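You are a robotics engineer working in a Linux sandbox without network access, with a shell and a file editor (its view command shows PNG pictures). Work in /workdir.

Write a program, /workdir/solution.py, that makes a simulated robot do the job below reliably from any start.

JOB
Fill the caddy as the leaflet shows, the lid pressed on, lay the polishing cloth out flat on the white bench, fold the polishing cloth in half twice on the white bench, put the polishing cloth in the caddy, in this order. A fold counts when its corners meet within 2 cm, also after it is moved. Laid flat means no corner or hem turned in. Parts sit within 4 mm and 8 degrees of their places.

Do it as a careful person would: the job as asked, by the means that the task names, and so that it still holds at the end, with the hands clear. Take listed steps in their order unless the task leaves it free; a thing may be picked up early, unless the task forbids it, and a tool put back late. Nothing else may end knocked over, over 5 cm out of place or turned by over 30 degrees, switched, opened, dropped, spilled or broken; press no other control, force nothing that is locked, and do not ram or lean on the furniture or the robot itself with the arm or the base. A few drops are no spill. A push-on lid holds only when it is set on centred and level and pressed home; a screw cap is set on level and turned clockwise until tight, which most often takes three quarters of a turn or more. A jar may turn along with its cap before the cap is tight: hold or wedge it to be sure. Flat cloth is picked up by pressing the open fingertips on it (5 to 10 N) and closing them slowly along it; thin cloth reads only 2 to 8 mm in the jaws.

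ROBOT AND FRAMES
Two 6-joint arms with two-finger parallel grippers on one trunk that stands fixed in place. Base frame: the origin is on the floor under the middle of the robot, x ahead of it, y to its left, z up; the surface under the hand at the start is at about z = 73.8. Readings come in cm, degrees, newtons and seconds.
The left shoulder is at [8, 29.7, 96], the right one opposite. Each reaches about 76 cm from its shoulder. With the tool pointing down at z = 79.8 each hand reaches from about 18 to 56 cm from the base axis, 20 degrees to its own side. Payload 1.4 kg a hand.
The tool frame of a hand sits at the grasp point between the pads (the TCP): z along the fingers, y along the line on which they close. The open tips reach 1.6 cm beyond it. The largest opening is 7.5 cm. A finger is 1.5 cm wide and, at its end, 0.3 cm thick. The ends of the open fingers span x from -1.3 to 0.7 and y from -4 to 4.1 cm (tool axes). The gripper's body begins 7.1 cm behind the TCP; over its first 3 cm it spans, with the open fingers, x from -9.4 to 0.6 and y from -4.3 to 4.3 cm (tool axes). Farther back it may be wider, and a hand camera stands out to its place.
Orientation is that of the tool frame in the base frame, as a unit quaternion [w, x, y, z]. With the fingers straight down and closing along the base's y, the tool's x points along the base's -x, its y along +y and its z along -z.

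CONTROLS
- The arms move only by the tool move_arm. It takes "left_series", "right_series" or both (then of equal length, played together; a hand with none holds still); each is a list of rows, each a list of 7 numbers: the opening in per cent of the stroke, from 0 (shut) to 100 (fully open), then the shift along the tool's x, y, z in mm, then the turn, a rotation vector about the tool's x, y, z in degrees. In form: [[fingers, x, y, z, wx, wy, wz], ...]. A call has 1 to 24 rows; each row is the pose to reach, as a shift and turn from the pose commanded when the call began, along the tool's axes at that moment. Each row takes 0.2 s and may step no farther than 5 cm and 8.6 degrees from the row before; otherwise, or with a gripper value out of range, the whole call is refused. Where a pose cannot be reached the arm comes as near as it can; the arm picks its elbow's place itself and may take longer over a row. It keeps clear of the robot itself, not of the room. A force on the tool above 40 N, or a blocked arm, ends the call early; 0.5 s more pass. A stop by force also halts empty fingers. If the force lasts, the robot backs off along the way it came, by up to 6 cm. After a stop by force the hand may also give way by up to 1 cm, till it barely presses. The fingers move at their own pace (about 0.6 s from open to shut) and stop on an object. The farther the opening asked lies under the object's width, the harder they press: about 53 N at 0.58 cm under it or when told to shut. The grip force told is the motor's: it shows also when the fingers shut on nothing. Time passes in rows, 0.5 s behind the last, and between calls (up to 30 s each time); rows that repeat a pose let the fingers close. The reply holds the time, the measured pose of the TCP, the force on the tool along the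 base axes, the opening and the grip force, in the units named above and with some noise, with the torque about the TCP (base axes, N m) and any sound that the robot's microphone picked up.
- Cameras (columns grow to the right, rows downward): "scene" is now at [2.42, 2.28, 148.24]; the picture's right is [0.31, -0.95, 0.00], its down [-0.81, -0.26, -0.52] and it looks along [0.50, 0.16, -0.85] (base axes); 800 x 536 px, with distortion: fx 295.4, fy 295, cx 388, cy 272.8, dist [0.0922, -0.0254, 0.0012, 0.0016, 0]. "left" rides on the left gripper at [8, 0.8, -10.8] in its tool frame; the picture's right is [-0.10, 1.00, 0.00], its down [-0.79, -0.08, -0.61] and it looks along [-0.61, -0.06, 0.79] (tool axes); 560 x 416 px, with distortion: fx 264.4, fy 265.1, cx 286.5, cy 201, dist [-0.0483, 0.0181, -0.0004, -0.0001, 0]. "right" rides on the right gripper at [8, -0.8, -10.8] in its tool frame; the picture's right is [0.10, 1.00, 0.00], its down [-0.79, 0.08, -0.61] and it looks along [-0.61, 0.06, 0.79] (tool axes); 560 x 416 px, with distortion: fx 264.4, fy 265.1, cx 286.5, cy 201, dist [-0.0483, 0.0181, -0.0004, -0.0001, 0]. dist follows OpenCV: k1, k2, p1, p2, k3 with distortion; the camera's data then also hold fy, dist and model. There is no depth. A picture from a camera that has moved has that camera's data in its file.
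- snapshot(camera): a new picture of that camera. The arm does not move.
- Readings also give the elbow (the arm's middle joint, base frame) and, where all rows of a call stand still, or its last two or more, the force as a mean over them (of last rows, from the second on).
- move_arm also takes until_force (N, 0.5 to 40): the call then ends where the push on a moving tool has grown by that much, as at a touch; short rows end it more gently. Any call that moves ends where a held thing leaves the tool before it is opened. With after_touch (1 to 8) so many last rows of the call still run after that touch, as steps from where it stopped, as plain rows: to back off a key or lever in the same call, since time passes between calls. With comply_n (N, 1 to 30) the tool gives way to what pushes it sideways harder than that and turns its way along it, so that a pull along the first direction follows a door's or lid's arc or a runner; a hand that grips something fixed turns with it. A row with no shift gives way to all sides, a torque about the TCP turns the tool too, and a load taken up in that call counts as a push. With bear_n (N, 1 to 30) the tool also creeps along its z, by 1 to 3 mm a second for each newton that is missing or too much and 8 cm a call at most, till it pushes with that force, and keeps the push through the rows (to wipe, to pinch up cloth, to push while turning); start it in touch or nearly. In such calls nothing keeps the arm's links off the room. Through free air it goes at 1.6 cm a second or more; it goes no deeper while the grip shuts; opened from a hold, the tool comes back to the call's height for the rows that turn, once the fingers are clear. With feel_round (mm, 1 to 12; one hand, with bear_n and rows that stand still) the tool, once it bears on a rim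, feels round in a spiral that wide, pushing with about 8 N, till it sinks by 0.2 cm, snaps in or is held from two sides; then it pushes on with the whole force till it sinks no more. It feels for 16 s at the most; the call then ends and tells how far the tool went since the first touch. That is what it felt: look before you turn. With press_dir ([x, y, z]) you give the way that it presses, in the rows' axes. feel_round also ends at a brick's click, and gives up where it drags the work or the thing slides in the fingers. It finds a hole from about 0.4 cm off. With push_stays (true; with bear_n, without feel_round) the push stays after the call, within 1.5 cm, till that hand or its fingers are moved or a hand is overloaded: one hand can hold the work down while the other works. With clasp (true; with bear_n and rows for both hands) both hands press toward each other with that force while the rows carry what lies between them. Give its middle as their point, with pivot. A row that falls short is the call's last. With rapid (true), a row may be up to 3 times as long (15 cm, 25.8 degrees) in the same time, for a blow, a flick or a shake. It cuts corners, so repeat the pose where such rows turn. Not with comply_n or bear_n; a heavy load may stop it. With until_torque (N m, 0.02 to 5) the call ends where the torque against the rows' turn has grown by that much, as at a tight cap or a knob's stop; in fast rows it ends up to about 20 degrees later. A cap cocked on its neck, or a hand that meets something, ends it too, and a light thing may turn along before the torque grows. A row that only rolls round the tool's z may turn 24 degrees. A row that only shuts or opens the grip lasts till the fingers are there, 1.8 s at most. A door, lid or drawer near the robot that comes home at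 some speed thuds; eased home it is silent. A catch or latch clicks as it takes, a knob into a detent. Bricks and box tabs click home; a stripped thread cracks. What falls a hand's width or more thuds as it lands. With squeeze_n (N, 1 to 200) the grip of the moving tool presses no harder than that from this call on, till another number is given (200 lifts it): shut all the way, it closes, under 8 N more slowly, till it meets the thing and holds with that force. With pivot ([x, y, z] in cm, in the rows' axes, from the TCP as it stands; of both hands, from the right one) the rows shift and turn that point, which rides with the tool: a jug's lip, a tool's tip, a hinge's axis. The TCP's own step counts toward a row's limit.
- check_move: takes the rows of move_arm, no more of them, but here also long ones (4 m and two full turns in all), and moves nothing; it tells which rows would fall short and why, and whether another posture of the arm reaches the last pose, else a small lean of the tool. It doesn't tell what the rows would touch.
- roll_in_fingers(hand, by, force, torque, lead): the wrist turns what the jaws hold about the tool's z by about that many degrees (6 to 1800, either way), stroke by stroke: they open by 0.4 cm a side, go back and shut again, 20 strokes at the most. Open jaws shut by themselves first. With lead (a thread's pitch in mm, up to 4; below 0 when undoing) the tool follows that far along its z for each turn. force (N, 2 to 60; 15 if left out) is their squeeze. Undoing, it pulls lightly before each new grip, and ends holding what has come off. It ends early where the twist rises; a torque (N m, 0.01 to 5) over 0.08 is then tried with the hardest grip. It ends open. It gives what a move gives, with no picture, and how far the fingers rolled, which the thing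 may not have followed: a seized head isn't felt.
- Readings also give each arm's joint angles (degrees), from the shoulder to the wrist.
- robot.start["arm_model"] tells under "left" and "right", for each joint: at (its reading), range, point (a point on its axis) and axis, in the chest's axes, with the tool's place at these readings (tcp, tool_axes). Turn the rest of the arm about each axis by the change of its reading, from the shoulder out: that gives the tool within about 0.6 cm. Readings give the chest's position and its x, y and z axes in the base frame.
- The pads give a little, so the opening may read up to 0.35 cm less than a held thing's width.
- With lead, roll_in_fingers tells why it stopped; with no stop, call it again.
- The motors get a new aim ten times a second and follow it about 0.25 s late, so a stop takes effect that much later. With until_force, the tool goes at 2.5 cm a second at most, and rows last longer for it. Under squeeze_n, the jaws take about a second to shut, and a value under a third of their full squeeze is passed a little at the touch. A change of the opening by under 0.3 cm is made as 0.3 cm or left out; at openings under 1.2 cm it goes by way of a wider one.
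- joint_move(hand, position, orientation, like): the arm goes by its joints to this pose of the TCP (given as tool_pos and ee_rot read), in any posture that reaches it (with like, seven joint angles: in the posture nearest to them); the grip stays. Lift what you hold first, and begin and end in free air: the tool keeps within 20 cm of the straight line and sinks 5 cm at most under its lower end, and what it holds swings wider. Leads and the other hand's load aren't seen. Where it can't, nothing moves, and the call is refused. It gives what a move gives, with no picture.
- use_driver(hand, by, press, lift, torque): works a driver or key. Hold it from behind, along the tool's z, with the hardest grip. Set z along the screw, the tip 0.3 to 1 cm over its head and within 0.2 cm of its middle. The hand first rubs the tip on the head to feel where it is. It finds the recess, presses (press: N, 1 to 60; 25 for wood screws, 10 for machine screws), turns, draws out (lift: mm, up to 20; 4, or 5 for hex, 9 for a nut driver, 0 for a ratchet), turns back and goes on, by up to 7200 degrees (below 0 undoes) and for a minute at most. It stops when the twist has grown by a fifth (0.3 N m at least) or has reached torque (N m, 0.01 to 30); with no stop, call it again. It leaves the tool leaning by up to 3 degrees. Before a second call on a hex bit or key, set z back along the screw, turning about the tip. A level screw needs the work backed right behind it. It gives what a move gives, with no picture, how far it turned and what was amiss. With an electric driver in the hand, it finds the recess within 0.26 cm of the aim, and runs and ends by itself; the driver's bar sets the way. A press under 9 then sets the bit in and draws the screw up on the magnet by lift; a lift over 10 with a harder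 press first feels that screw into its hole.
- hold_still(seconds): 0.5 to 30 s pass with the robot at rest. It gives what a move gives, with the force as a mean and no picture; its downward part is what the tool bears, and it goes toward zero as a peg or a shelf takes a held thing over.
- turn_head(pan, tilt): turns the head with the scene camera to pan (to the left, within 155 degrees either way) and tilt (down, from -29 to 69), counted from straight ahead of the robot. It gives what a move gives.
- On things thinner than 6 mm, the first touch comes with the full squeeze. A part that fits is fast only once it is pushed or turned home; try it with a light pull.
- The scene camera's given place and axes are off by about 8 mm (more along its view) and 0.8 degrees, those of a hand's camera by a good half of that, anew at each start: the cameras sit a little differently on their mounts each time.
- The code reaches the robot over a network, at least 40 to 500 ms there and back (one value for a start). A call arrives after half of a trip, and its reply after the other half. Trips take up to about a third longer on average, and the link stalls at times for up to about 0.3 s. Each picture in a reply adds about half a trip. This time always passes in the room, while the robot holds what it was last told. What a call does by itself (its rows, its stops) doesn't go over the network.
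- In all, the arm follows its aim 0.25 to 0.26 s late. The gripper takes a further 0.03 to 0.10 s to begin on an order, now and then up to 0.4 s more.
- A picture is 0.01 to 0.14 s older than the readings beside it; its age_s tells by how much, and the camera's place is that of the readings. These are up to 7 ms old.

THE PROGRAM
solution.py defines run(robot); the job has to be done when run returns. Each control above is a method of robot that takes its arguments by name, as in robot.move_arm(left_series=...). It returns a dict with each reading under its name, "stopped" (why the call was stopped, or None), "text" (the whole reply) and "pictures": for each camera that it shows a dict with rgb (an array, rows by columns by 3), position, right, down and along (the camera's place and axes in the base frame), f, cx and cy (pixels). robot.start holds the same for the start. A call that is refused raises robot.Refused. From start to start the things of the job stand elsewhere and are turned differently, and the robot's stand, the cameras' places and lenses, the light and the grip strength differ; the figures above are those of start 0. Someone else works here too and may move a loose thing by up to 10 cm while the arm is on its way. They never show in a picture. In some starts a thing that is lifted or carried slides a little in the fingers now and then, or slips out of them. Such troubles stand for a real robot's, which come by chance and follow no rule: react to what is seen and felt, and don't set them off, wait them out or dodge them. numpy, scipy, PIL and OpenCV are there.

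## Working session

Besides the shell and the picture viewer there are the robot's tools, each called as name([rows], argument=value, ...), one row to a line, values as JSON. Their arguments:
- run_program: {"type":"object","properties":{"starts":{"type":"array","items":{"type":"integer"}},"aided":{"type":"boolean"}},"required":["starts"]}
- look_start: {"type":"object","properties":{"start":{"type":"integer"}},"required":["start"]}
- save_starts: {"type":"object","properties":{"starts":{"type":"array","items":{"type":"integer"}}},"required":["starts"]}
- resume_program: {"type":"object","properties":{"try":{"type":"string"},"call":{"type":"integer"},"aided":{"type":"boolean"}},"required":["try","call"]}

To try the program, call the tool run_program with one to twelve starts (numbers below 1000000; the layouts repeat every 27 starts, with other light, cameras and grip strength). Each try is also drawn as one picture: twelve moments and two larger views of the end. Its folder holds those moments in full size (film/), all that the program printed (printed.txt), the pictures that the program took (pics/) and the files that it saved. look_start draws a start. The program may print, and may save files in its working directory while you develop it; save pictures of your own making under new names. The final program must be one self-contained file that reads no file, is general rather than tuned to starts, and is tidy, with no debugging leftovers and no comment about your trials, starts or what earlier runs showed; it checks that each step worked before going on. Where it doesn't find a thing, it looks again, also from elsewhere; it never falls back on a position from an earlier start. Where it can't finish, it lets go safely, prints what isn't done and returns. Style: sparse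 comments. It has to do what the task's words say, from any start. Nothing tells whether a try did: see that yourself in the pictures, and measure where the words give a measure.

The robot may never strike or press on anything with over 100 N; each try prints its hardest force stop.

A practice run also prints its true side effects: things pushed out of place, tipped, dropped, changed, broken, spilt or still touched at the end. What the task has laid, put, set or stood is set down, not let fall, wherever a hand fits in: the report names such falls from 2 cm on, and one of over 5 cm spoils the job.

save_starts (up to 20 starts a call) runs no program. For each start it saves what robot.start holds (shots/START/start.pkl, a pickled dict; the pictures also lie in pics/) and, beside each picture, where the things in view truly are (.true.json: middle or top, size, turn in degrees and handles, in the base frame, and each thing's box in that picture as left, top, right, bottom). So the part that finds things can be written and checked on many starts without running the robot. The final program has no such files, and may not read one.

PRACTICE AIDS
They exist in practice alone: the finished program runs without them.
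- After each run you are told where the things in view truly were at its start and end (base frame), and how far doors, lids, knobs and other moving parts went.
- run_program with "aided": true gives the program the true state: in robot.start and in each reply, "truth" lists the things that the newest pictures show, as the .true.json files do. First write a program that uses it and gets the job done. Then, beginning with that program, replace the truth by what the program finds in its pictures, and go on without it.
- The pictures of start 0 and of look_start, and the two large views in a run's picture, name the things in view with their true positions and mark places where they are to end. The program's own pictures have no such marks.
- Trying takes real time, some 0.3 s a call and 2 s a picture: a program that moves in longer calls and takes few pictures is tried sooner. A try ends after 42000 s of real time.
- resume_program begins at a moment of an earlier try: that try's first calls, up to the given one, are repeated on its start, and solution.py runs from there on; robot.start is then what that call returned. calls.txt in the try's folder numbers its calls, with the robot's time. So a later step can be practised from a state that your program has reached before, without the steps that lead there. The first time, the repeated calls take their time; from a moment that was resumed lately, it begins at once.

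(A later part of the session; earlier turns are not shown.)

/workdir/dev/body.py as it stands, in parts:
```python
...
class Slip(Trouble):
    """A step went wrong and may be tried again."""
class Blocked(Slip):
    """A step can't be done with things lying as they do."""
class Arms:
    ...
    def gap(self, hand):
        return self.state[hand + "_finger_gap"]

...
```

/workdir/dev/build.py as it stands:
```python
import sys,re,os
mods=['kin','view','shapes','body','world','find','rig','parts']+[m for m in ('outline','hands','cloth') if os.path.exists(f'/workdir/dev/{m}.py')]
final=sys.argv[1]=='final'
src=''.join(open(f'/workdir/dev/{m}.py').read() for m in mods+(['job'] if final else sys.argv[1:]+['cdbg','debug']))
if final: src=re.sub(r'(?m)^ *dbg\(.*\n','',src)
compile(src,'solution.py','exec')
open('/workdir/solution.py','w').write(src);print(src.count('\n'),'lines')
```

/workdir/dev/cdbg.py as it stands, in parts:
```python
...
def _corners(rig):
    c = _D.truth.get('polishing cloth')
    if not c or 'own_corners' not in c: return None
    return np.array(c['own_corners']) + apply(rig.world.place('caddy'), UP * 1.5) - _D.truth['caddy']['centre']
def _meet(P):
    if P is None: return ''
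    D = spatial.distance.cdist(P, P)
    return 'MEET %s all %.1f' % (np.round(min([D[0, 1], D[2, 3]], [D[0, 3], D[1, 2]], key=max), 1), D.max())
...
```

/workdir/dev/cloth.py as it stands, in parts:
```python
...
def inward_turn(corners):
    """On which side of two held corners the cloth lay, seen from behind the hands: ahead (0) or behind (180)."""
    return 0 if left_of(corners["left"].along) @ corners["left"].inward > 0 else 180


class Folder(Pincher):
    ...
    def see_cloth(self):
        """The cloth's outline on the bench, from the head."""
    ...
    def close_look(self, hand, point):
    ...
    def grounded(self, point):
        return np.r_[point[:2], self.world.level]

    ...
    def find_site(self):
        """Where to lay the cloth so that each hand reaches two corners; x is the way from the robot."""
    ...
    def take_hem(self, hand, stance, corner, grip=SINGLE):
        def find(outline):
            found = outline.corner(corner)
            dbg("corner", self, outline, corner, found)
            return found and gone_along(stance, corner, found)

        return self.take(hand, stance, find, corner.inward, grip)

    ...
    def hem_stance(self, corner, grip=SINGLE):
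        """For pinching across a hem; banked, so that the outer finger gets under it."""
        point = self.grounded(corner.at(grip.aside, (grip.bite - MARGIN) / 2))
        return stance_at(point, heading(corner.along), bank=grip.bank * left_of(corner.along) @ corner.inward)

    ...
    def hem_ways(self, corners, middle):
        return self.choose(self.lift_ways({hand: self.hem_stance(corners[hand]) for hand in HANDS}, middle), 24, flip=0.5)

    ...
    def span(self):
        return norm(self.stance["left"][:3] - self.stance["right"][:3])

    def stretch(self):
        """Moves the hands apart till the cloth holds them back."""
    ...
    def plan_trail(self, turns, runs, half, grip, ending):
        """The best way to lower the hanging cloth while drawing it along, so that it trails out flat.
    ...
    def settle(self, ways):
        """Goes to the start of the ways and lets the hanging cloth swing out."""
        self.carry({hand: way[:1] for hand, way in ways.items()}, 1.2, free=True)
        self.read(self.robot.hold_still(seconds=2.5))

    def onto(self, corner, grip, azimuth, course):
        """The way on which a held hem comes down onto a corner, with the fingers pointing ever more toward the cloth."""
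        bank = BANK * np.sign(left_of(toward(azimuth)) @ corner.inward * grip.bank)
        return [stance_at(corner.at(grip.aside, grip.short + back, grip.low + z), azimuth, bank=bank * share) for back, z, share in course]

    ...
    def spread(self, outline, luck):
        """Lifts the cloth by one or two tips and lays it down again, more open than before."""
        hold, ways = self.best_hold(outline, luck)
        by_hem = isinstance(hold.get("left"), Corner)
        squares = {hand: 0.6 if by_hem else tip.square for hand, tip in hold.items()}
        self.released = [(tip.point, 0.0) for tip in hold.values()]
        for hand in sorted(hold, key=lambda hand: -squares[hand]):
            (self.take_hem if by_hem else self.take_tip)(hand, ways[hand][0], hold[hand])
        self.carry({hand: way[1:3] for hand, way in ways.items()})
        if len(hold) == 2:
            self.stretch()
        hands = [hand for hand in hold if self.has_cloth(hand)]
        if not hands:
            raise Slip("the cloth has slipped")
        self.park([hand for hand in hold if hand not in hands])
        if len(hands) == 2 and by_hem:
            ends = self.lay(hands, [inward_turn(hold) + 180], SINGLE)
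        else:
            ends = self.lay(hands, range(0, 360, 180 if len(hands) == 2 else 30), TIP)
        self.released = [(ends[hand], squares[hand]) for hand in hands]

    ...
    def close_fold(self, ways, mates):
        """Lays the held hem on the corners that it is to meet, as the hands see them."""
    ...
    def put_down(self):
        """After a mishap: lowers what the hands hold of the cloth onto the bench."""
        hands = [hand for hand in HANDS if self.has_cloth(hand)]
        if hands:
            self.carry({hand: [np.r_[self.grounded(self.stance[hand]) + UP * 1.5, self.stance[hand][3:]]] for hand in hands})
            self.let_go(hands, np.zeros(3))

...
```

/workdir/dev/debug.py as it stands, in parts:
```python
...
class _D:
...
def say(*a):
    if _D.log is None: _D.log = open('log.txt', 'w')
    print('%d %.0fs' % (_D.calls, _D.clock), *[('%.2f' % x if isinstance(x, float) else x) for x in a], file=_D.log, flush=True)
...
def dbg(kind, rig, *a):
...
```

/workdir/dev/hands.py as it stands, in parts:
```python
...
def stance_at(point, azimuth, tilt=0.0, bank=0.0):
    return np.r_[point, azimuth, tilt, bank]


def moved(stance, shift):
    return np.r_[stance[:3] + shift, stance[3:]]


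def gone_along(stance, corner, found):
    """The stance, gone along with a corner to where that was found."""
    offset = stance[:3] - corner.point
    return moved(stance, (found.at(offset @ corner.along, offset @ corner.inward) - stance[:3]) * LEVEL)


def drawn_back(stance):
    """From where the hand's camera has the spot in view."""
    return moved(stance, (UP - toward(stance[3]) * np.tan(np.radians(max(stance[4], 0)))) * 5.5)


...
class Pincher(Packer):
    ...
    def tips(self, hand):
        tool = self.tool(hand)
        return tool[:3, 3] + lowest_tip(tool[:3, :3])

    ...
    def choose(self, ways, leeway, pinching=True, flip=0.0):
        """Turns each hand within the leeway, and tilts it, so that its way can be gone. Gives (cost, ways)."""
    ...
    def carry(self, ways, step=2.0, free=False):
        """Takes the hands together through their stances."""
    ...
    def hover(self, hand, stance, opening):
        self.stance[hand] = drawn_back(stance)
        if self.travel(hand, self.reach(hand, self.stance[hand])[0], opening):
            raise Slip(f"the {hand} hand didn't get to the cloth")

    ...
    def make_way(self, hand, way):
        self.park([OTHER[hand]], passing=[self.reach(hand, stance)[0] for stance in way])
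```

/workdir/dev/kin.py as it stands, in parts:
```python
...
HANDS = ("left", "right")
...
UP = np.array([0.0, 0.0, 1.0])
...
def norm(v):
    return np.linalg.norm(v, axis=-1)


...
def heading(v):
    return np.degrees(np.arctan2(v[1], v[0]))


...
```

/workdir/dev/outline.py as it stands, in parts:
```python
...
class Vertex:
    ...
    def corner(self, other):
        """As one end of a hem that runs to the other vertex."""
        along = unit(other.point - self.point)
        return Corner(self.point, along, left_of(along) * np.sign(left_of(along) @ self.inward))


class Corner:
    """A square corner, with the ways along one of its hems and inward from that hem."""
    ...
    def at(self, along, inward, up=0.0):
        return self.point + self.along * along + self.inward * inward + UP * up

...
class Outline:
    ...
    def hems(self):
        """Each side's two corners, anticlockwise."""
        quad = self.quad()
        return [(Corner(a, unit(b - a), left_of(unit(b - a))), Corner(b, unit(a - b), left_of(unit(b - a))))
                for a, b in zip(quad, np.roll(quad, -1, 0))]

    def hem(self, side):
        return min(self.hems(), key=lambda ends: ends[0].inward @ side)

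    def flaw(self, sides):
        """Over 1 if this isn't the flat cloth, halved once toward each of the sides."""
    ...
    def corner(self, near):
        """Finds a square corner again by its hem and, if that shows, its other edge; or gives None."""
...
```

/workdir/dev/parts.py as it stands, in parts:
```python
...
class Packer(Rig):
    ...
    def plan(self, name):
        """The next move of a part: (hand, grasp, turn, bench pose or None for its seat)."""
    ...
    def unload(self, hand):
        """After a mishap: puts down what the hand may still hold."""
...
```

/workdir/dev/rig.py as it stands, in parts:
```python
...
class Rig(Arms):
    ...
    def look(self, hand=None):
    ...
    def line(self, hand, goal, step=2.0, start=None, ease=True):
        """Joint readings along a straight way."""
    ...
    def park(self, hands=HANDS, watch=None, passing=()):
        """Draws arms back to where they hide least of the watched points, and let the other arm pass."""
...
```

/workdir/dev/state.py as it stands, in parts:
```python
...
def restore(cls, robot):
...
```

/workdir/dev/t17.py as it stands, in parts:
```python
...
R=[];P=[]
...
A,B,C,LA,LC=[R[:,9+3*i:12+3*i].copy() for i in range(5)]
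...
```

View /workdir/v/a.png

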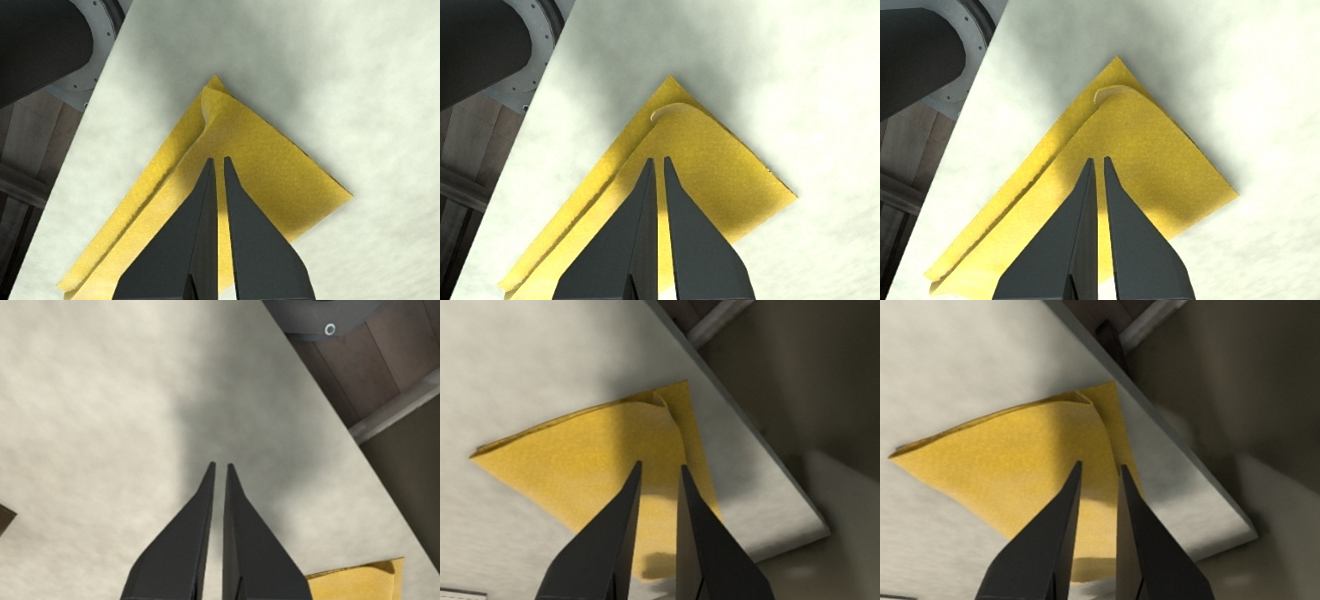

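```bash
cd /workdir && cat > dev/e7.py <<'E'


def run(robot):
    rig = restore(Folder, robot)
    o = rig.see_cloth(); ends = sorted(o.hem(rig.sides[0]), key=lambda c: -c.point[1])
    def tell(hand, tag):
        v = rig.look(hand); P = _corners(rig); cv2.imwrite('p%03d.jpg' % _D.calls, v.rgb[:, :, ::-1])
        say('REL', tag, *[np.round(np.array([c.along, c.inward, UP]) @ (P[t] - P[l]), 1) for c, t, l in zip(ends, (1, 0), (2, 3))])
    folds = sorted(o.hem(-rig.sides[0]), key=lambda c: -c.point[1])
    for inside, press in ((1.0, 0), (0.8, 0.8)):
      for hand, c in list(zip(HANDS, folds))[::-1]:
        cost, ways = rig.choose({hand: [stance_at(rig.grounded(c.at(x, inside)), heading(c.along)) for x in (1, 5, 9, 13)]}, 60, pinching=False)
        way = ways[hand]; say('S0', way[0], cost)
        rig.make_way(hand, way); rig.hover(hand, way[0], 0.5); tell(hand, 'before')
        f = rig.close_look(hand, c.point).corner(c); way = [gone_along(s, c, f) for s in way]
        for a in way:
            rig.carry({hand: [moved(a, UP * 3.5), moved(a, UP * 2)]}, 1.2, free=True)
            rig.carry({hand: [moved(a, -UP * press)]}, 0.5)
            rig.carry({hand: [moved(a, UP * 3.5)]}, 1.2); tell(hand, 'pat')
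        rig.carry({hand: [drawn_back(way[0])]}); tell(hand, 'after')
    rig.park(); rig.look(); say('END', _meet(_corners(rig)))
E
python dev/build.py state e7
```

```text
2654 lines
```

resume_program(try="052_start3", call=354, aided=true)

```text
start 3: the program ran to its end; ended at 810 s after 94 calls; force stops 0; side effects: none; picture: runs/055_start3/film.png
truly, at the start (base frame, cm): caddy middle [38.9, -30.1, 74.5], turned -96.0 degrees; beeswax tin middle [38.7, -8.6, 75.2], turned 177.0 degrees; round wax brush middle [37.3, -0.1, 78.5], turned -103.0 degrees; small oil flask middle [54.3, -4.5, 77.2], turned -39.0 degrees; cork block middle [45.6, -13.1, 75.4], turned -171.0 degrees; tin lid middle [63.9, 1.7, 73.6], turned 84.0 degrees; polishing cloth middle [48.8, 32.1, 75.2], its own corners [[54.7, 28.9, 73.1], [58.0, 35.3, 74.0], [48.8, 36.9, 77.3], [39.2, 24.1, 73.2]], 19% lying open; white bench top [60.6, -2.1, 73.0], turned -96.0 degrees; caddy top [34.9, -29.7, 73.6], turned -96.0 degrees; brush stand middle [52.3, -14.2, 74.2], turned -96.0 degrees
truly, at the end (base frame, cm): caddy middle [38.9, -30.1, 74.5], turned -96.0 degrees; beeswax tin middle [50.4, -24.1, 75.8], turned 175.0 degrees; round wax brush middle [49.9, -29.1, 79.1], turned -139.0 degrees; small oil flask middle [49.5, -33.7, 77.8], turned -14.0 degrees; cork block middle [48.7, -38.9, 76.0], turned 84.0 degrees; tin lid middle [50.4, -24.1, 77.7], turned 78.0 degrees; polishing cloth middle [38.7, 8.6, 73.3], its own corners [[30.5, -4.8, 73.4], [33.9, 23.5, 73.4], [34.1, 24.5, 73.5], [29.4, -4.4, 73.1]], 51% lying open; white bench top [60.6, -2.1, 73.0], turned -96.0 degrees; caddy top [34.9, -29.7, 73.6], turned -96.0 degrees
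 real 169s
```

```bash
cd /workdir && grep 'REL\|S0\|!\|Err' runs/055_start3/log.txt | cut -c1-120
```

```text
4 665s S0 [42.45 -6.16 73.17 81.6  12.    0.  ] 0.07
6 670s REL before [ 1.  -0.  -0.1] [-0.2  1.2  0.2]
11 676s REL pat [ 0.9 -0.  -0.1] [-0.2  1.2  0.3]
15 682s REL pat [ 1.  -0.  -0.1] [-0.2  1.2  0.3]
19 687s REL pat [ 1.  -0.  -0.1] [-0.2  1.2  0.3]
23 693s REL pat [ 1.  -0.  -0.1] [-0.2  1.2  0.3]
25 695s REL after [ 1.  -0.  -0.1] [-0.2  1.2  0.3]
25 695s S0 [ 46.54  21.54  73.17 -98.4    0.     0.  ] 0.00
29 707s REL before [ 1.  -0.  -0.1] [-0.2  1.2  0.3]
34 712s REL pat [ 1.  -0.  -0.1] [-0.2  1.2  0.3]
38 718s REL pat [ 1.  -0.  -0.1] [-0.2  1.2  0.3]
42 723s REL pat [ 1.  -0.  -0.1] [-0.2  1.2  0.3]
46 729s REL pat [ 1.  -0.  -0.1] [-0.2  1.2  0.3]
48 731s REL after [ 1.  -0.  -0.1] [-0.2  1.2  0.3]
48 731s S0 [42.65 -6.18 73.17 81.6  12.    0.  ] 0.07
51 741s REL before [ 1.  -0.  -0.1] [-0.2  1.2  0.3]
56 747s REL pat [ 1.  -0.  -0.1] [-0.2  1.2  0.3]
60 753s REL pat [ 1.  -0.  -0.1] [-0.2  1.2  0.3]
64 759s REL pat [ 1.  -0.  -0.1] [-0.2  1.2  0.3]
68 765s REL pat [ 1.  -0.  -0.1] [-0.2  1.2  0.3]
70 768s REL after [ 1.  -0.  -0.1] [-0.2  1.2  0.3]
70 768s S0 [ 46.74  21.51  73.17 -98.4    0.     0.  ] 0.00
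73 778s REL before [ 1.  -0.  -0.1] [-0.2  1.2  0.3]
78 783s REL pat [ 1.  -0.  -0.1] [-0.2  1.2  0.3]
82 789s REL pat [ 1.  -0.  -0.1] [-0.2  1.2  0.3]
86 795s REL pat [ 1.  -0.  -0.1] [-0.2  1.2  0.3]
90 801s REL pat [ 1.  -0.  -0.1] [-0.2  1.2  0.3]
92 804s REL after [ 1.  -0.  -0.1] [-0.2  1.2  0.3]
```

```bash
cd /workdir && python - <<'E'
import cv2,glob,numpy as np
ims=[cv2.resize(cv2.imread(f'runs/055_start3/p{k:03d}.jpg')[0:280,40:520],None,fx=1.4,fy=1.4,interpolation=cv2.INTER_CUBIC) for k in (6,70,29,92)]
cv2.imwrite('v/a.png',np.vstack([np.hstack(ims[:2]),np.hstack(ims[2:])]))
E
```

```text
(no output)
```

View /workdir/v/a.png

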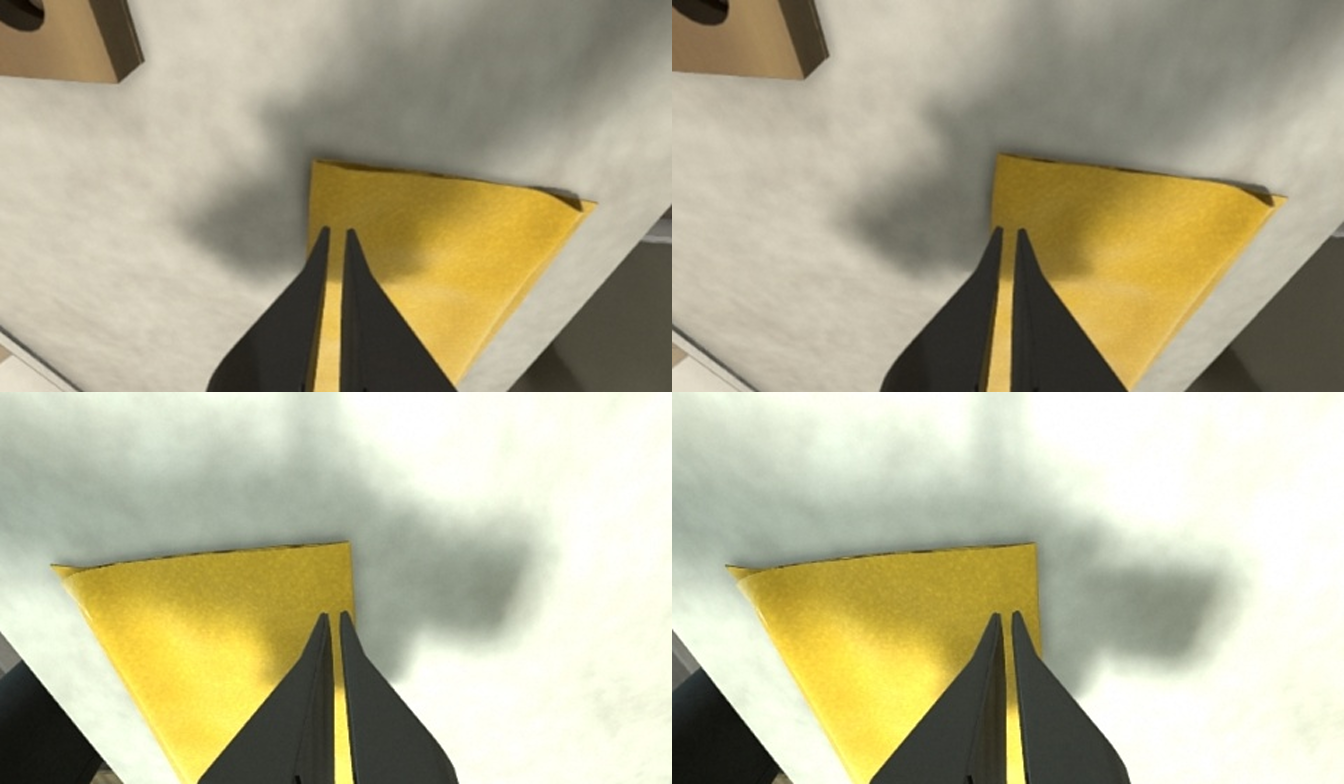

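```bash
cd /workdir && cat >> dev/t17.py <<'E'
D=C-LC; E=B-LA
h,e=np.histogram(D[:,1],np.arange(2,11,.4)); print(' '.join('%.1f:%d'%x for x in zip(e,h)))
h,e=np.histogram(D[:,0],np.arange(-4,4,.4)); print(' '.join('%.1f:%d'%x for x in zip(e,h)))
import cv2
im=np.full((500,1000,3),255,np.uint8)
for a,b,l in zip(D[::2],D[1::2],R[::2,5]):
    c=(0,0,255) if l>2.9 else (255,0,0)
    cv2.circle(im,(int(a[1]*45),int(500-b[1]*45)),4,c,-1); cv2.circle(im,(int(750+a[0]*50),int(250-b[0]*50)),4,c,-1)
for k in (4.24,8.48): cv2.line(im,(int(k*45),0),(int(k*45),500),(0,0,0)); cv2.line(im,(0,int(500-k*45)),(500,int(500-k*45)),(0,0,0))
cv2.line(im,(750,0),(750,500),(0,0,0));cv2.line(im,(520,250),(1000,250),(0,0,0))
cv2.imwrite('/workdir/v/a.png',im)
E
python dev/t17.py | tail -2
```

```text
2.0:0 2.4:0 2.8:0 3.2:3 3.6:1 4.0:5 4.4:5 4.8:7 5.2:9 5.6:12 6.0:13 6.4:17 6.8:6 7.2:10 7.6:4 8.0:3 8.4:9 8.8:6 9.2:6 9.6:6 10.0:1 10.4:4
-4.0:2 -3.6:2 -3.2:3 -2.8:2 -2.4:3 -2.0:4 -1.6:6 -1.2:10 -0.8:9 -0.4:10 -0.0:19 0.4:8 0.8:8 1.2:8 1.6:7 2.0:8 2.4:7 2.8:4 3.2:1
```

View /workdir/v/a.png

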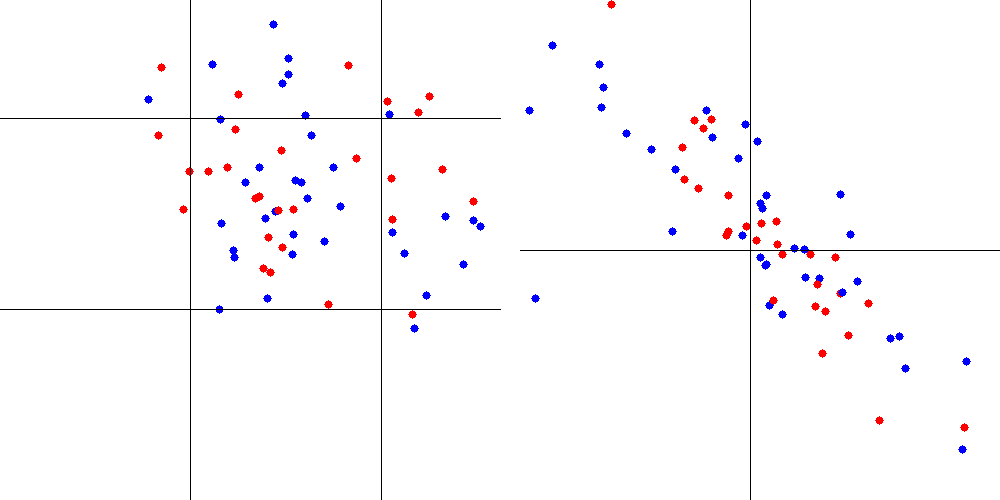

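```bash
cd /workdir/dev && cat ft.py; for k in 0 1 2; do echo STEP $k; python ft.py 52 $k | cut -c1-170; done
```

```text
import sys,re,glob
n=int(sys.argv[1]); want=sys.argv[2]
for d in sorted(glob.glob(f'/workdir/runs/{n:03d}_start*'),key=lambda d:int(d.split('start')[1])):
    L=[re.sub(' +',' ',l.strip()).replace('[ ','[').replace(' ]',']') for l in open(d+'/log.txt')]
    idx=[i for i,l in enumerate(L) if ' CLOTH ' in l or ' END ' in l]
    for a,b in zip(idx,idx[1:]):
        seg=L[a:b]
        if L[a].split()[3]!=want or not any('DOWN' in l for l in seg): continue
        out=[d.split('start')[1]+':'+L[a].split()[0], 'gaps '+' '.join(l.split()[5] for l in seg if ' pinch ' in l)]
        k=2 if want=='0' else 1
        out+=['st'+l.split('seen-true')[1] for l in seg if 'seen-true' in l][-k:]
        out+=[' '.join(re.findall(r'\d\[[^]]*\]',l))+' |' for l in seg if 'DOWN' in l][-2:]
        out+=[re.search('MEET.*|$',L[b]).group()[5:]]
        print(*out)
STEP 0
0:296 gaps 1.08 0.29 0.00 0.25 st [-0.4 1.3 -0.1] st [2.6 -0. -0.5] 0[-3.4 2.2 0.1] 1[-1.9 2.5 1.1] | 2[-3.2 2. 0.1] 3[-6.3 2.5 0.4] | [1.9 3.1] all 29.0
1:737 gaps 0.18 0.00 0.26 st [-0.1 -0.1 -0.1] st [0.5 -0.5 -1.1] 0[-2. 2.1 1.] 1[-2.7 1.8 0.1] | 2[-2.7 1.6 0.8] 3[-0.1 2.8 0.5] | [1.2 2.9] all 29.2
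3:297 gaps 0.00 0.19 0.24 st [0.2 0.1 -0.6] st [0.4 -0.1 -0.1] 1[-1.7 1.7 0.4] 2[-2.7 1.7 0.5] | 0[-2.7 2.4 0.3] 3[-2.5 1.1 0.1] | [1.3 1.] all 29.4
4:439 gaps 0.20 0.22 st [-0.3 0.4 -0.5] st [0.9 -0.7 -0.4] 1[-0.4 1.6 0.1] 2[-0.2 2.8 0.7] | 0[-0.2 1.6 0.1] 3[0.3 2. 0.6] | [0.8 1.4] all 28.8
6:416 gaps 0.00 0.25 0.25 st [-0.1 -0.4 -0.1] st [-0.1 -0.1 -0.4] 2[-1.8 2.2 0.3] 3[-2.1 2.1 0.1] | 0[-2.6 1.8 0.1] 1[-2.8 3.1 0.4] | [1.3 0.4] all 29.5
6:506 gaps 0.06 0.28 0.19 st [0.3 -0.4 -0.1] st [0.3 -0.6 -0.1] 2[-1.5 -0.7 0.1] 3[-2.2 0.8 0.4] | 0[-1. 1. 0.6] 1[-2.1 2.3 0.1] | [1.8 1.7] all 30.1
8:261 gaps 0.21 0.25 st [0. 0.2 -0.1] st [-3.5 -2.5 -0.1] 0[-4. 2.4 0.1] 1[-3.2 2. 0.3] | 2[-2.5 1.1 1.5] 3[-0.4 4.3 0.1] | [1. 4.1] all 29.5
8:492 gaps 0.25 0.27 st [-0. 0.1 -0.1] st [-2. -2.1 -0.1] 0[-3. 1.4 0.1] 1[-2.2 3.6 0.4] | 2[-2.6 2.2 1.] 3[-0.4 3.6 0.1] | [2.4 2.8] all 29.3
8:635 gaps 0.23 1.20 0.27 st [-0. 0.2 -0.1] st [0. -0.2 -0.1] 0[-2. 3.4 0.4] 1[-2.2 1.9 0.1] | 2[-2.2 1.5 0.1] 3[-0.6 1.7 0.3] | [1.6 1.7] all 29.4
9:508 gaps 0.20 0.25 st [0. -1.3 -0.5] st [-1. -0.8 -0.1] 0[-2.3 1.6 0.2] 1[-0.9 2.7 1.5] | 2[-3.8 1.4 0.7] 3[-2.2 1.6 0.1] | [2.2 1.8] all 29.2
10:354 gaps 0.25 0.25 st [-3.5 -2.9 -0.1] st [0. -0.3 -0.5] 2[-1. 4.3 0.1] 3[1.9 5.6 0.1] | 0[-2.3 1.4 0.1] 1[-1.6 1.8 0.3] | [0.9 3.1] all 29.0
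11:298 gaps 0.22 0.25 st [-1.1 -0.1 -1.2] st [0.5 0.2 -0.8] 1[-2.3 2.6 1.2] 2[-2.7 3.7 0.6] | 0[-3.6 1.3 -0.] 3[-3.3 1.8 0.3] | [0.6 1.3] all 28.9
11:539 gaps 0.22 0.25 st [0.1 1.3 -0.5] st [0.6 0.1 -0.7] 1[-1.5 4.3 0.2] 2[-2.4 2.2 0.4] | 0[-2.8 3.2 0.6] 3[-2.9 1.5 0.6] | [1.7 2.3] all 29.6
15:236 gaps 0.23 0.23 st [-1.4 -0.5 -0.1] st [0.2 0.1 -0.3] 2[-1.5 4.5 0.3] 3[-2.2 1.8 0.1] | 0[-1.7 2.1 0.1] 1[-0.9 1.9 0.6] | [0.9 2.9] all 29.2
STEP 1
1:792 gaps 0.24 st [-0.1 0.2 -0.7] 0[-5.4 -1. 2.2] 1[-4.5 -0.3 3.4] 2[-6. -1.9 0.5] 3[-5.1 0.5 0.5] | 0[-5.7 3. 2.2] 1[-5. 3.7 3.4] 2[-6.4 2.2 0.6] 3[-5.4 4.6 0.5] | [1.6
3:354 gaps 0.26 st [0.1 -0.3 0.1] 0[-4.8 -2. 0.2] 1[-6.1 -0.8 2.5] 2[-5.2 -1.1 2.3] 3[-6.1 -1.7 0.1] | 0[-5.2 -0.6 0.2] 1[-6.1 0.5 3.] 2[-5.3 0.2 2.7] 3[-6.5 -0.3 0.1] | 
4:481 gaps 0.24 st [-0.1 0.4 0.] 0[-6. -1.7 0.1] 1[2.9 4.1 0.5] 2[2. 2.9 1.6] 3[-5.2 -1.3 0.7] | 0[-6.2 -0.5 0.1] 1[2.7 5.3 0.5] 2[1.8 3.9 1.1] 3[-5.4 -0.2 0.7] | [1. 1.8
6:561 gaps 0.22 st [0.2 -0.8 -0.4] 0[-6.2 -1.7 0.6] 1[-5. -2.9 0.1] 2[-5.6 -0.6 1.3] 3[-4.6 -1.8 2.] | 0[-6.2 0.7 0.6] 1[-5. -0.6 0.1] 2[-5.4 1.9 2.] 3[-4.7 0.5 1.7] | [1
8:690 gaps 0.27 st [0.2 -0. 0.1] 0[-4.3 -1.4 2.] 1[-4.6 -0.8 2.4] 2[-5.8 -2. 0.1] 3[-6.6 -1.3 0.1] | 0[-4.6 1.8 2.2] 1[-4.6 2.5 2.8] 2[-5.8 1.3 0.1] 3[-6.6 1.9 0.1] | [0.
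9:553 gaps 0.18 st [-1.4 -0.5 -0.6] 2[-3. -3.5 8.5] 3[-6.7 -6. 0.1] | [2.2 2.7] all 27.8
10:397 gaps 0.47 st [2.2 -1.1 -0.2] 0[-9.1 -1.3 0.1] 1[-8.2 -0.7 0.3] 2[-5.1 0.2 3.4] 3[-3.6 2.1 0.9] | 0[-9.4 2.3 0.1] 1[-8.6 2.9 0.3] 2[-4.7 0.8 2.5] 3[-3. 4.4 2.4] | [
11:583 gaps 0.25 st [3.1 0. -0.4] 0[-9.4 -1.5 0.5] 1[-4.3 -0.9 1.6] 2[-5.5 -2.6 0.9] | 0[-9.1 2.3 0.5] 1[-4.3 2.7 1.3] 2[-5.7 1.3 0.5] 3[-10.7 2.2 0.6] | [1.6 2.1] all 6.
15:279 gaps 0.20 st [2.3 -0.7 -0.6] 0[-8.3 -1.9 0.1] 1[-8.1 -1.2 0.6] 2[-5.4 -2.7 1.6] 3[0.2 5. 0.8] | 0[-8.3 1.8 0.1] 1[-8.1 2.4 0.6] 2[-5.3 0.8 1.8] 3[0. 8.8 0.5] | [0.
STEP 2
1:816 gaps 0.44 st [0.2 -0.1 -0.5] 0[2. -4.3 1.3] 1[2.2 -4.8 3.] 2[2.1 -3.3 0.7] 3[0.9 -2.6 1.] | 0[-1.2 -4.3 0.9] 1[-0.9 -4.6 2.4] 2[-1.2 -3.4 1.2] 3[-2.5 -2.6 0.9] | [1
3:381 gaps 0.48 st [-0. 0.1 -0.] 0[-2.2 -1.1 1.5] 1[-5.1 -0.8 2.4] 2[-4.5 -1.4 3.1] 3[-4.2 -0.8 0.7] | 0[-2.9 2.7 0.8] 1[-5.8 3.1 1.8] 2[-5.1 2.7 2.] 3[-5.1 3. 0.7] | [2.
4:507 gaps 0.51 st [0.8 -0.7 -0.] 0[3.1 -3.6 1.5] 1[-5. -1. 1.1] 2[-4.1 -1. 2.6] 3[2.3 -4.6 1.1] | 0[-0.3 -4. 0.6] 1[-9.4 -1.4 1.1] 2[-8.5 -2.4 1.8] 3[-0.8 -5.1 1.1] | [1
6:586 gaps 0.43 st [-0.1 -0.8 -0.5] 0[-5.5 -2.4 1.8] 1[-3.3 -2.3 0.7] 2[-5.6 -1.3 4.1] 3[-4.7 -2.1 3.5] | 0[-6.1 1. 0.9] 1[-4.8 0.8 0.7] 2[-5.7 1.4 2.4] 3[-4.9 0.8 1.8] |
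8:738 gaps 0.44 st [-0.6 -0.2 0.] 0[-6. 0.2 7.2] 1[-4.8 1.8 7.7] 2[-6.6 -5.6 0.1] 3[-2.6 -2.1 3.5] | [1.4 3.4] all 3.5
```

```bash
cd /workdir && python -c "import mujoco" 2>&1 | tail -1; for d in runs/03[5-9]_* runs/04*; do m=$(grep -h 'CLOTH [12]' $d/log.txt 2>/dev/null | sed 's/.*CLOTH \([12]\).*MEET/\1/' | tr -s ' ' | tr '\n' ';' | cut -c1-150); [ -n "$m" ] && echo "$(basename $d) $m"; done | head -30; ls -la dev/cloth_*.txt; grep -n 'def ' dev/cloth_hang.txt | tail -14
```

```text
035_start7 1 pairs [0.92 1.1 ] all 29.7;2 pairs [19.46 0.73] all 19.9;
037_start7 1 pairs [3.78 1.03] all 29.2;
039_start7 1 [10.2 14.3] all 32.0;
041_start7 1 [0.3 0.6] all 29.3;2 [1.5 0.6] all 1.6;
043_start7 2 [1.5 0.6] all 1.6;
044_start10 1 [1.2 1.2] all 29.0;1 [1. 1.7] all 29.0;1 [1. 1.] all 29.1;1 [1. 1.1] all 29.2;1 [1. 1.2] all 29.3;1 [0.9 1.2] all 29.2;1 [1. 1.6] all 29.2;1 [1. 1.2
044_start11 1 [3.1 1.1] all 28.9;
044_start8 1 [ 5.4 12.8] all 14.3;1 [3. 1.6] all 30.3;1 [2.8 1.6] all 29.5;2 [1.9 1.5] all 3.0;
044_start9 1 [0.6 0.9] all 29.7;1 [0.6 0.9] all 29.7;1 [0.6 0.9] all 29.7;1 [1.2 0.9] all 29.2;2 [1.5 2.3] all 2.4;
045_start7 2 [1.5 0.6] all 1.6;2 [1.5 0.6] all 1.6;2 [1.5 0.6] all 1.6;2 [1.5 0.6] all 1.6;2 [1.5 0.6] all 1.6;
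046_start0 1 [2. 0.6] all 27.9;1 [14.5 1.5] all 28.3;1 [0.5 1.3] all 29.0;1 [2.3 1.8] all 24.6;
046_start10 1 [2.1 4.3] all 30.3;1 [0.9 9.2] all 28.7;1 [20.4 18.9] all 38.3;1 [1.9 0.9] all 29.7;1 [2. 1.1] all 29.3;1 [5.8 1. ] all 28.6;1 [5.6 0.5] all 28.7;1 
046_start11 1 [4.7 1.5] all 29.4;1 [1.1 0.9] all 29.5;1 [0.7 1.3] all 28.8;1 [2.3 2.8] all 29.0;1 [1.8 1.6] all 28.9;1 [1.8 1.6] all 28.8;1 [1.8 2.4] all 26.7;1 [
046_start14 1 [0.7 5.2] all 27.2;1 [3.4 4.4] all 29.5;1 [3.4 4.5] all 29.6;1 [2.6 3.6] all 29.0;1 [4.5 1.2] all 27.4;1 [4.2 0.4] all 27.5;
046_start15 1 [1.2 0.7] all 27.9;1 [2.7 2. ] all 29.6;1 [2.9 1.9] all 29.2;1 [3.5 1.4] all 29.2;
046_start3 1 [2.2 6.3] all 29.3;1 [14.7 24.8] all 26.4;
046_start4 1 [1.7 3.3] all 28.9;1 [26.1 4.5] all 26.5;
046_start8 1 [1. 1.9] all 29.8;1 [9.4 2.3] all 27.6;1 [2.7 2.5] all 29.7;1 [1.5 0.6] all 29.8;1 [2.1 1.3] all 29.9;1 [4.1 3. ] all 29.3;1 [3.3 0.8] all 28.7;1 [2
047_start7 2 [1.5 0.6] all 1.6;
048_start7 2 [1.5 0.6] all 1.6;2 [0.6 0.5] all 0.9;2 [0.8 1.3] all 1.5;
049_start7 2 [1.5 0.6] all 1.6;2 [1.5 0.9] all 1.5;2 [1.6 0.8] all 1.6;2 [1.1 0.6] all 2.4;2 [1.2 0.5] all 1.9;2 [1.1 1.1] all 1.8;
-rw-r--r-- 1 agent agent 20949 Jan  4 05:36 dev/cloth_046.txt
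-rw-r--r-- 1 agent agent 17213 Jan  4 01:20 dev/cloth_flip.txt
-rw-r--r-- 1 agent agent 16260 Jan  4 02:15 dev/cloth_hang.txt
107:    def best_hold(self, outline, luck):
132:    def stretch(self):
134:        def spans():
137:        def widen(by):
147:    def lay(self, hands, turns):
178:    def spread(self, outline, luck):
200:    def take_side(self, hand, stance, ends, opening, force):
202:        def find(outline):
215:    def trail_ways(self, starts, way, place, turn):
223:    def fold(self, outline, sides):
252:    def stow(self, outline, sides):
259:        def path(hand, quarter):
282:    def put_down(self):
289:    def pack_cloth(self):
```

```bash
cd /workdir && cat > dev/e8.py <<'E'


MAXN = 60
_dice = np.random.default_rng(int(__import__('time').time() * 1e6) % 2 ** 31)
SINGLE = SINGLE._replace(bite=3.2, half=1.5, lift=0.5, force=6.5)
class Lab(Folder):
    def fit(self, name):
        try: super().fit(name)
        except Trouble as t:
            dbg('slip', self, t); [self.unload(h) for h in HANDS]
    def peek(self, mates, held, low, pics=True):
        for h in HANDS if pics else HANDS[:1]:
            v = self.look(h)
            if pics: cv2.imwrite('p%04d.jpg' % _D.calls, v.rgb[:, :, ::-1])
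        P = _corners(self)
        return {h: np.array([m.along, m.inward, UP]) @ (P[held[h]] - P[low[h]]) - [0, 4.24, 0] for h, m in mates.items()}
    def trial(self, outline, side):
        U = _dice.uniform
        g = SINGLE._replace(aside=U(1.5, 3.2), low=U(1.3, 3.5), short=4.24 + U(1.8, 3.8)); bank = _dice.choice([0.4, 1]); flip = int(U() < 0.65)
        def ending(corner, azimuth):
            return self.onto(corner, g, azimuth, [(x, z - (g.low - 1.9) * (x > 5), b * bank) for x, z, b in ((16, 6.5, 0), (13, 6.5, 0), (9, 6.2, 0), (5.1, 4.3, 0.6), (1.8, 1.3, 1), (0, 0, 1))])
        holds = [dict(zip(HANDS, sorted(ends, key=lambda end: -end.point @ self.site[:3, 1]))) for ends in (outline.hems() if side is None else [outline.hem(side)])]
        cost, ways, corners = min(((*self.hem_ways(hold, outline.points.mean(0)), hold) for hold in holds), key=lambda plan: plan[0])
        if np.isinf(cost): raise Blocked('bad')
        for hand in HANDS: self.take_hem(hand, np.r_[self.hem_stance(corners[hand], g)[:3], ways[hand][0, 3:]], corners[hand], g._replace(thick=0.36))
        self.carry({hand: way[1:3] for hand, way in ways.items()}); self.stretch()
        if not all(map(self.has_cloth, HANDS)): raise Slip("the cloth has slipped")
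        ways, mates = self.plan_trail([inward_turn(corners) + 180 * flip], range(-9, 12, 3), (9, self.span() / 2 + g.aside - 0.4), g, ending)
        self.settle(ways); self.carry({hand: way[1:-3] for hand, way in ways.items()}, 1.5, free=True)
        self.look('left'); P = _corners(self); held = {h: np.argmin(norm(P - self.tips(h))) for h in HANDS}; low = {h: np.argmin(norm(P - mates[h].point) + 99 * np.isin(range(4), list(held.values()))) for h in HANDS}
        gaps = {h: self.gap(h) for h in HANDS}
        self.close_fold({h: w[-4:].copy() for h, w in ways.items()}, mates); call = _D.calls
        lowerr = {h: np.array([m.along, m.inward]) @ (P[low[h]] - m.point) for h, m in mates.items()}
        res = [self.peek(mates, held, low)]
        def at(h, x, y, z): m = mates[h]; return stance_at(self.grounded(m.at(x, y)) + UP * z, *self.stance[h][3:5])
        def both(*course, step=1.2, free=False): self.carry({h: [at(h, *(c(h) if callable(c) else c)) for c in course] for h in HANDS}, step, free)
        self.grip.update(dict.fromkeys(HANDS, 0.5))
        both((2, 15, 7), step=2, free=True)
        edge = {}
        for h, m in mates.items():
            f = self.close_look(h, m.at(0, 17)).corner(Corner(m.at(0, 16.6), m.along, -m.inward)); edge[h] = (f.point - m.point) @ m.inward if f else 16.6
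        for x in (1.5, 4.5):
            both(lambda h: (x, edge[h] - 0.9, 3), free=True); both(lambda h: (x, edge[h] - 0.9, -0.1), step=0.5); both(lambda h: (x, edge[h] - 0.9, 3.5))
        res.append(self.peek(mates, held, low, False))
        z = U(0.4, 1.1)
        if flip:
            both((2, 11, 3), (2, 11, z + 0.3), free=True); both((2, 9, z), (1.3, 4.8, z), step=0.8); both((1.3, 4.8, 5))
        else:
            both((2, 6.3, 3.5), (2, 6.3, 2.6), free=True); both((2, 6.3, z - 0.6), step=0.2); both((2, 6.3, 5))
        res.append(self.peek(mates, held, low, False))
        both((1.3, 5.3, 3), free=True); both((1.3, 5.3, -0.1), step=0.5); both((1.3, 5.3, 3), (2.5, 6, 7))
        res.append(self.peek(mates, held, low))
        for h in HANDS: say('REL', h, call, _D.calls, *map(float, (flip, gaps[h], g.aside, g.low, g.short - 4.24, abs(ways[h][-1, 5]), z, edge[h], *lowerr[h], *np.concatenate([r[h] for r in res]))))
        return -mates['left'].inward
    def carry(self, ways, *a, **k):
        if len(next(iter(ways.values()))): return super().carry(ways, *a, **k)
    def pack_cloth(self):
        side, done = None, 0
        while done < globals().get('TRIALS', 8):
            o = self.see_cloth(); dbg('cloth', self, o, []); self.site = self.find_site(); f = o.flaw([])
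            try:
                if side is None and f > 1.3: self.spread(o, lambda: _dice.normal(0, 0.06))
                else:
                    s, side = side, None; side = self.trial(o, s); done += 1
            except Slip as slip:
                dbg('slip', self, slip); self.put_down()
Folder = Lab
E
python dev/build.py job e8
```

```text
2714 lines
```

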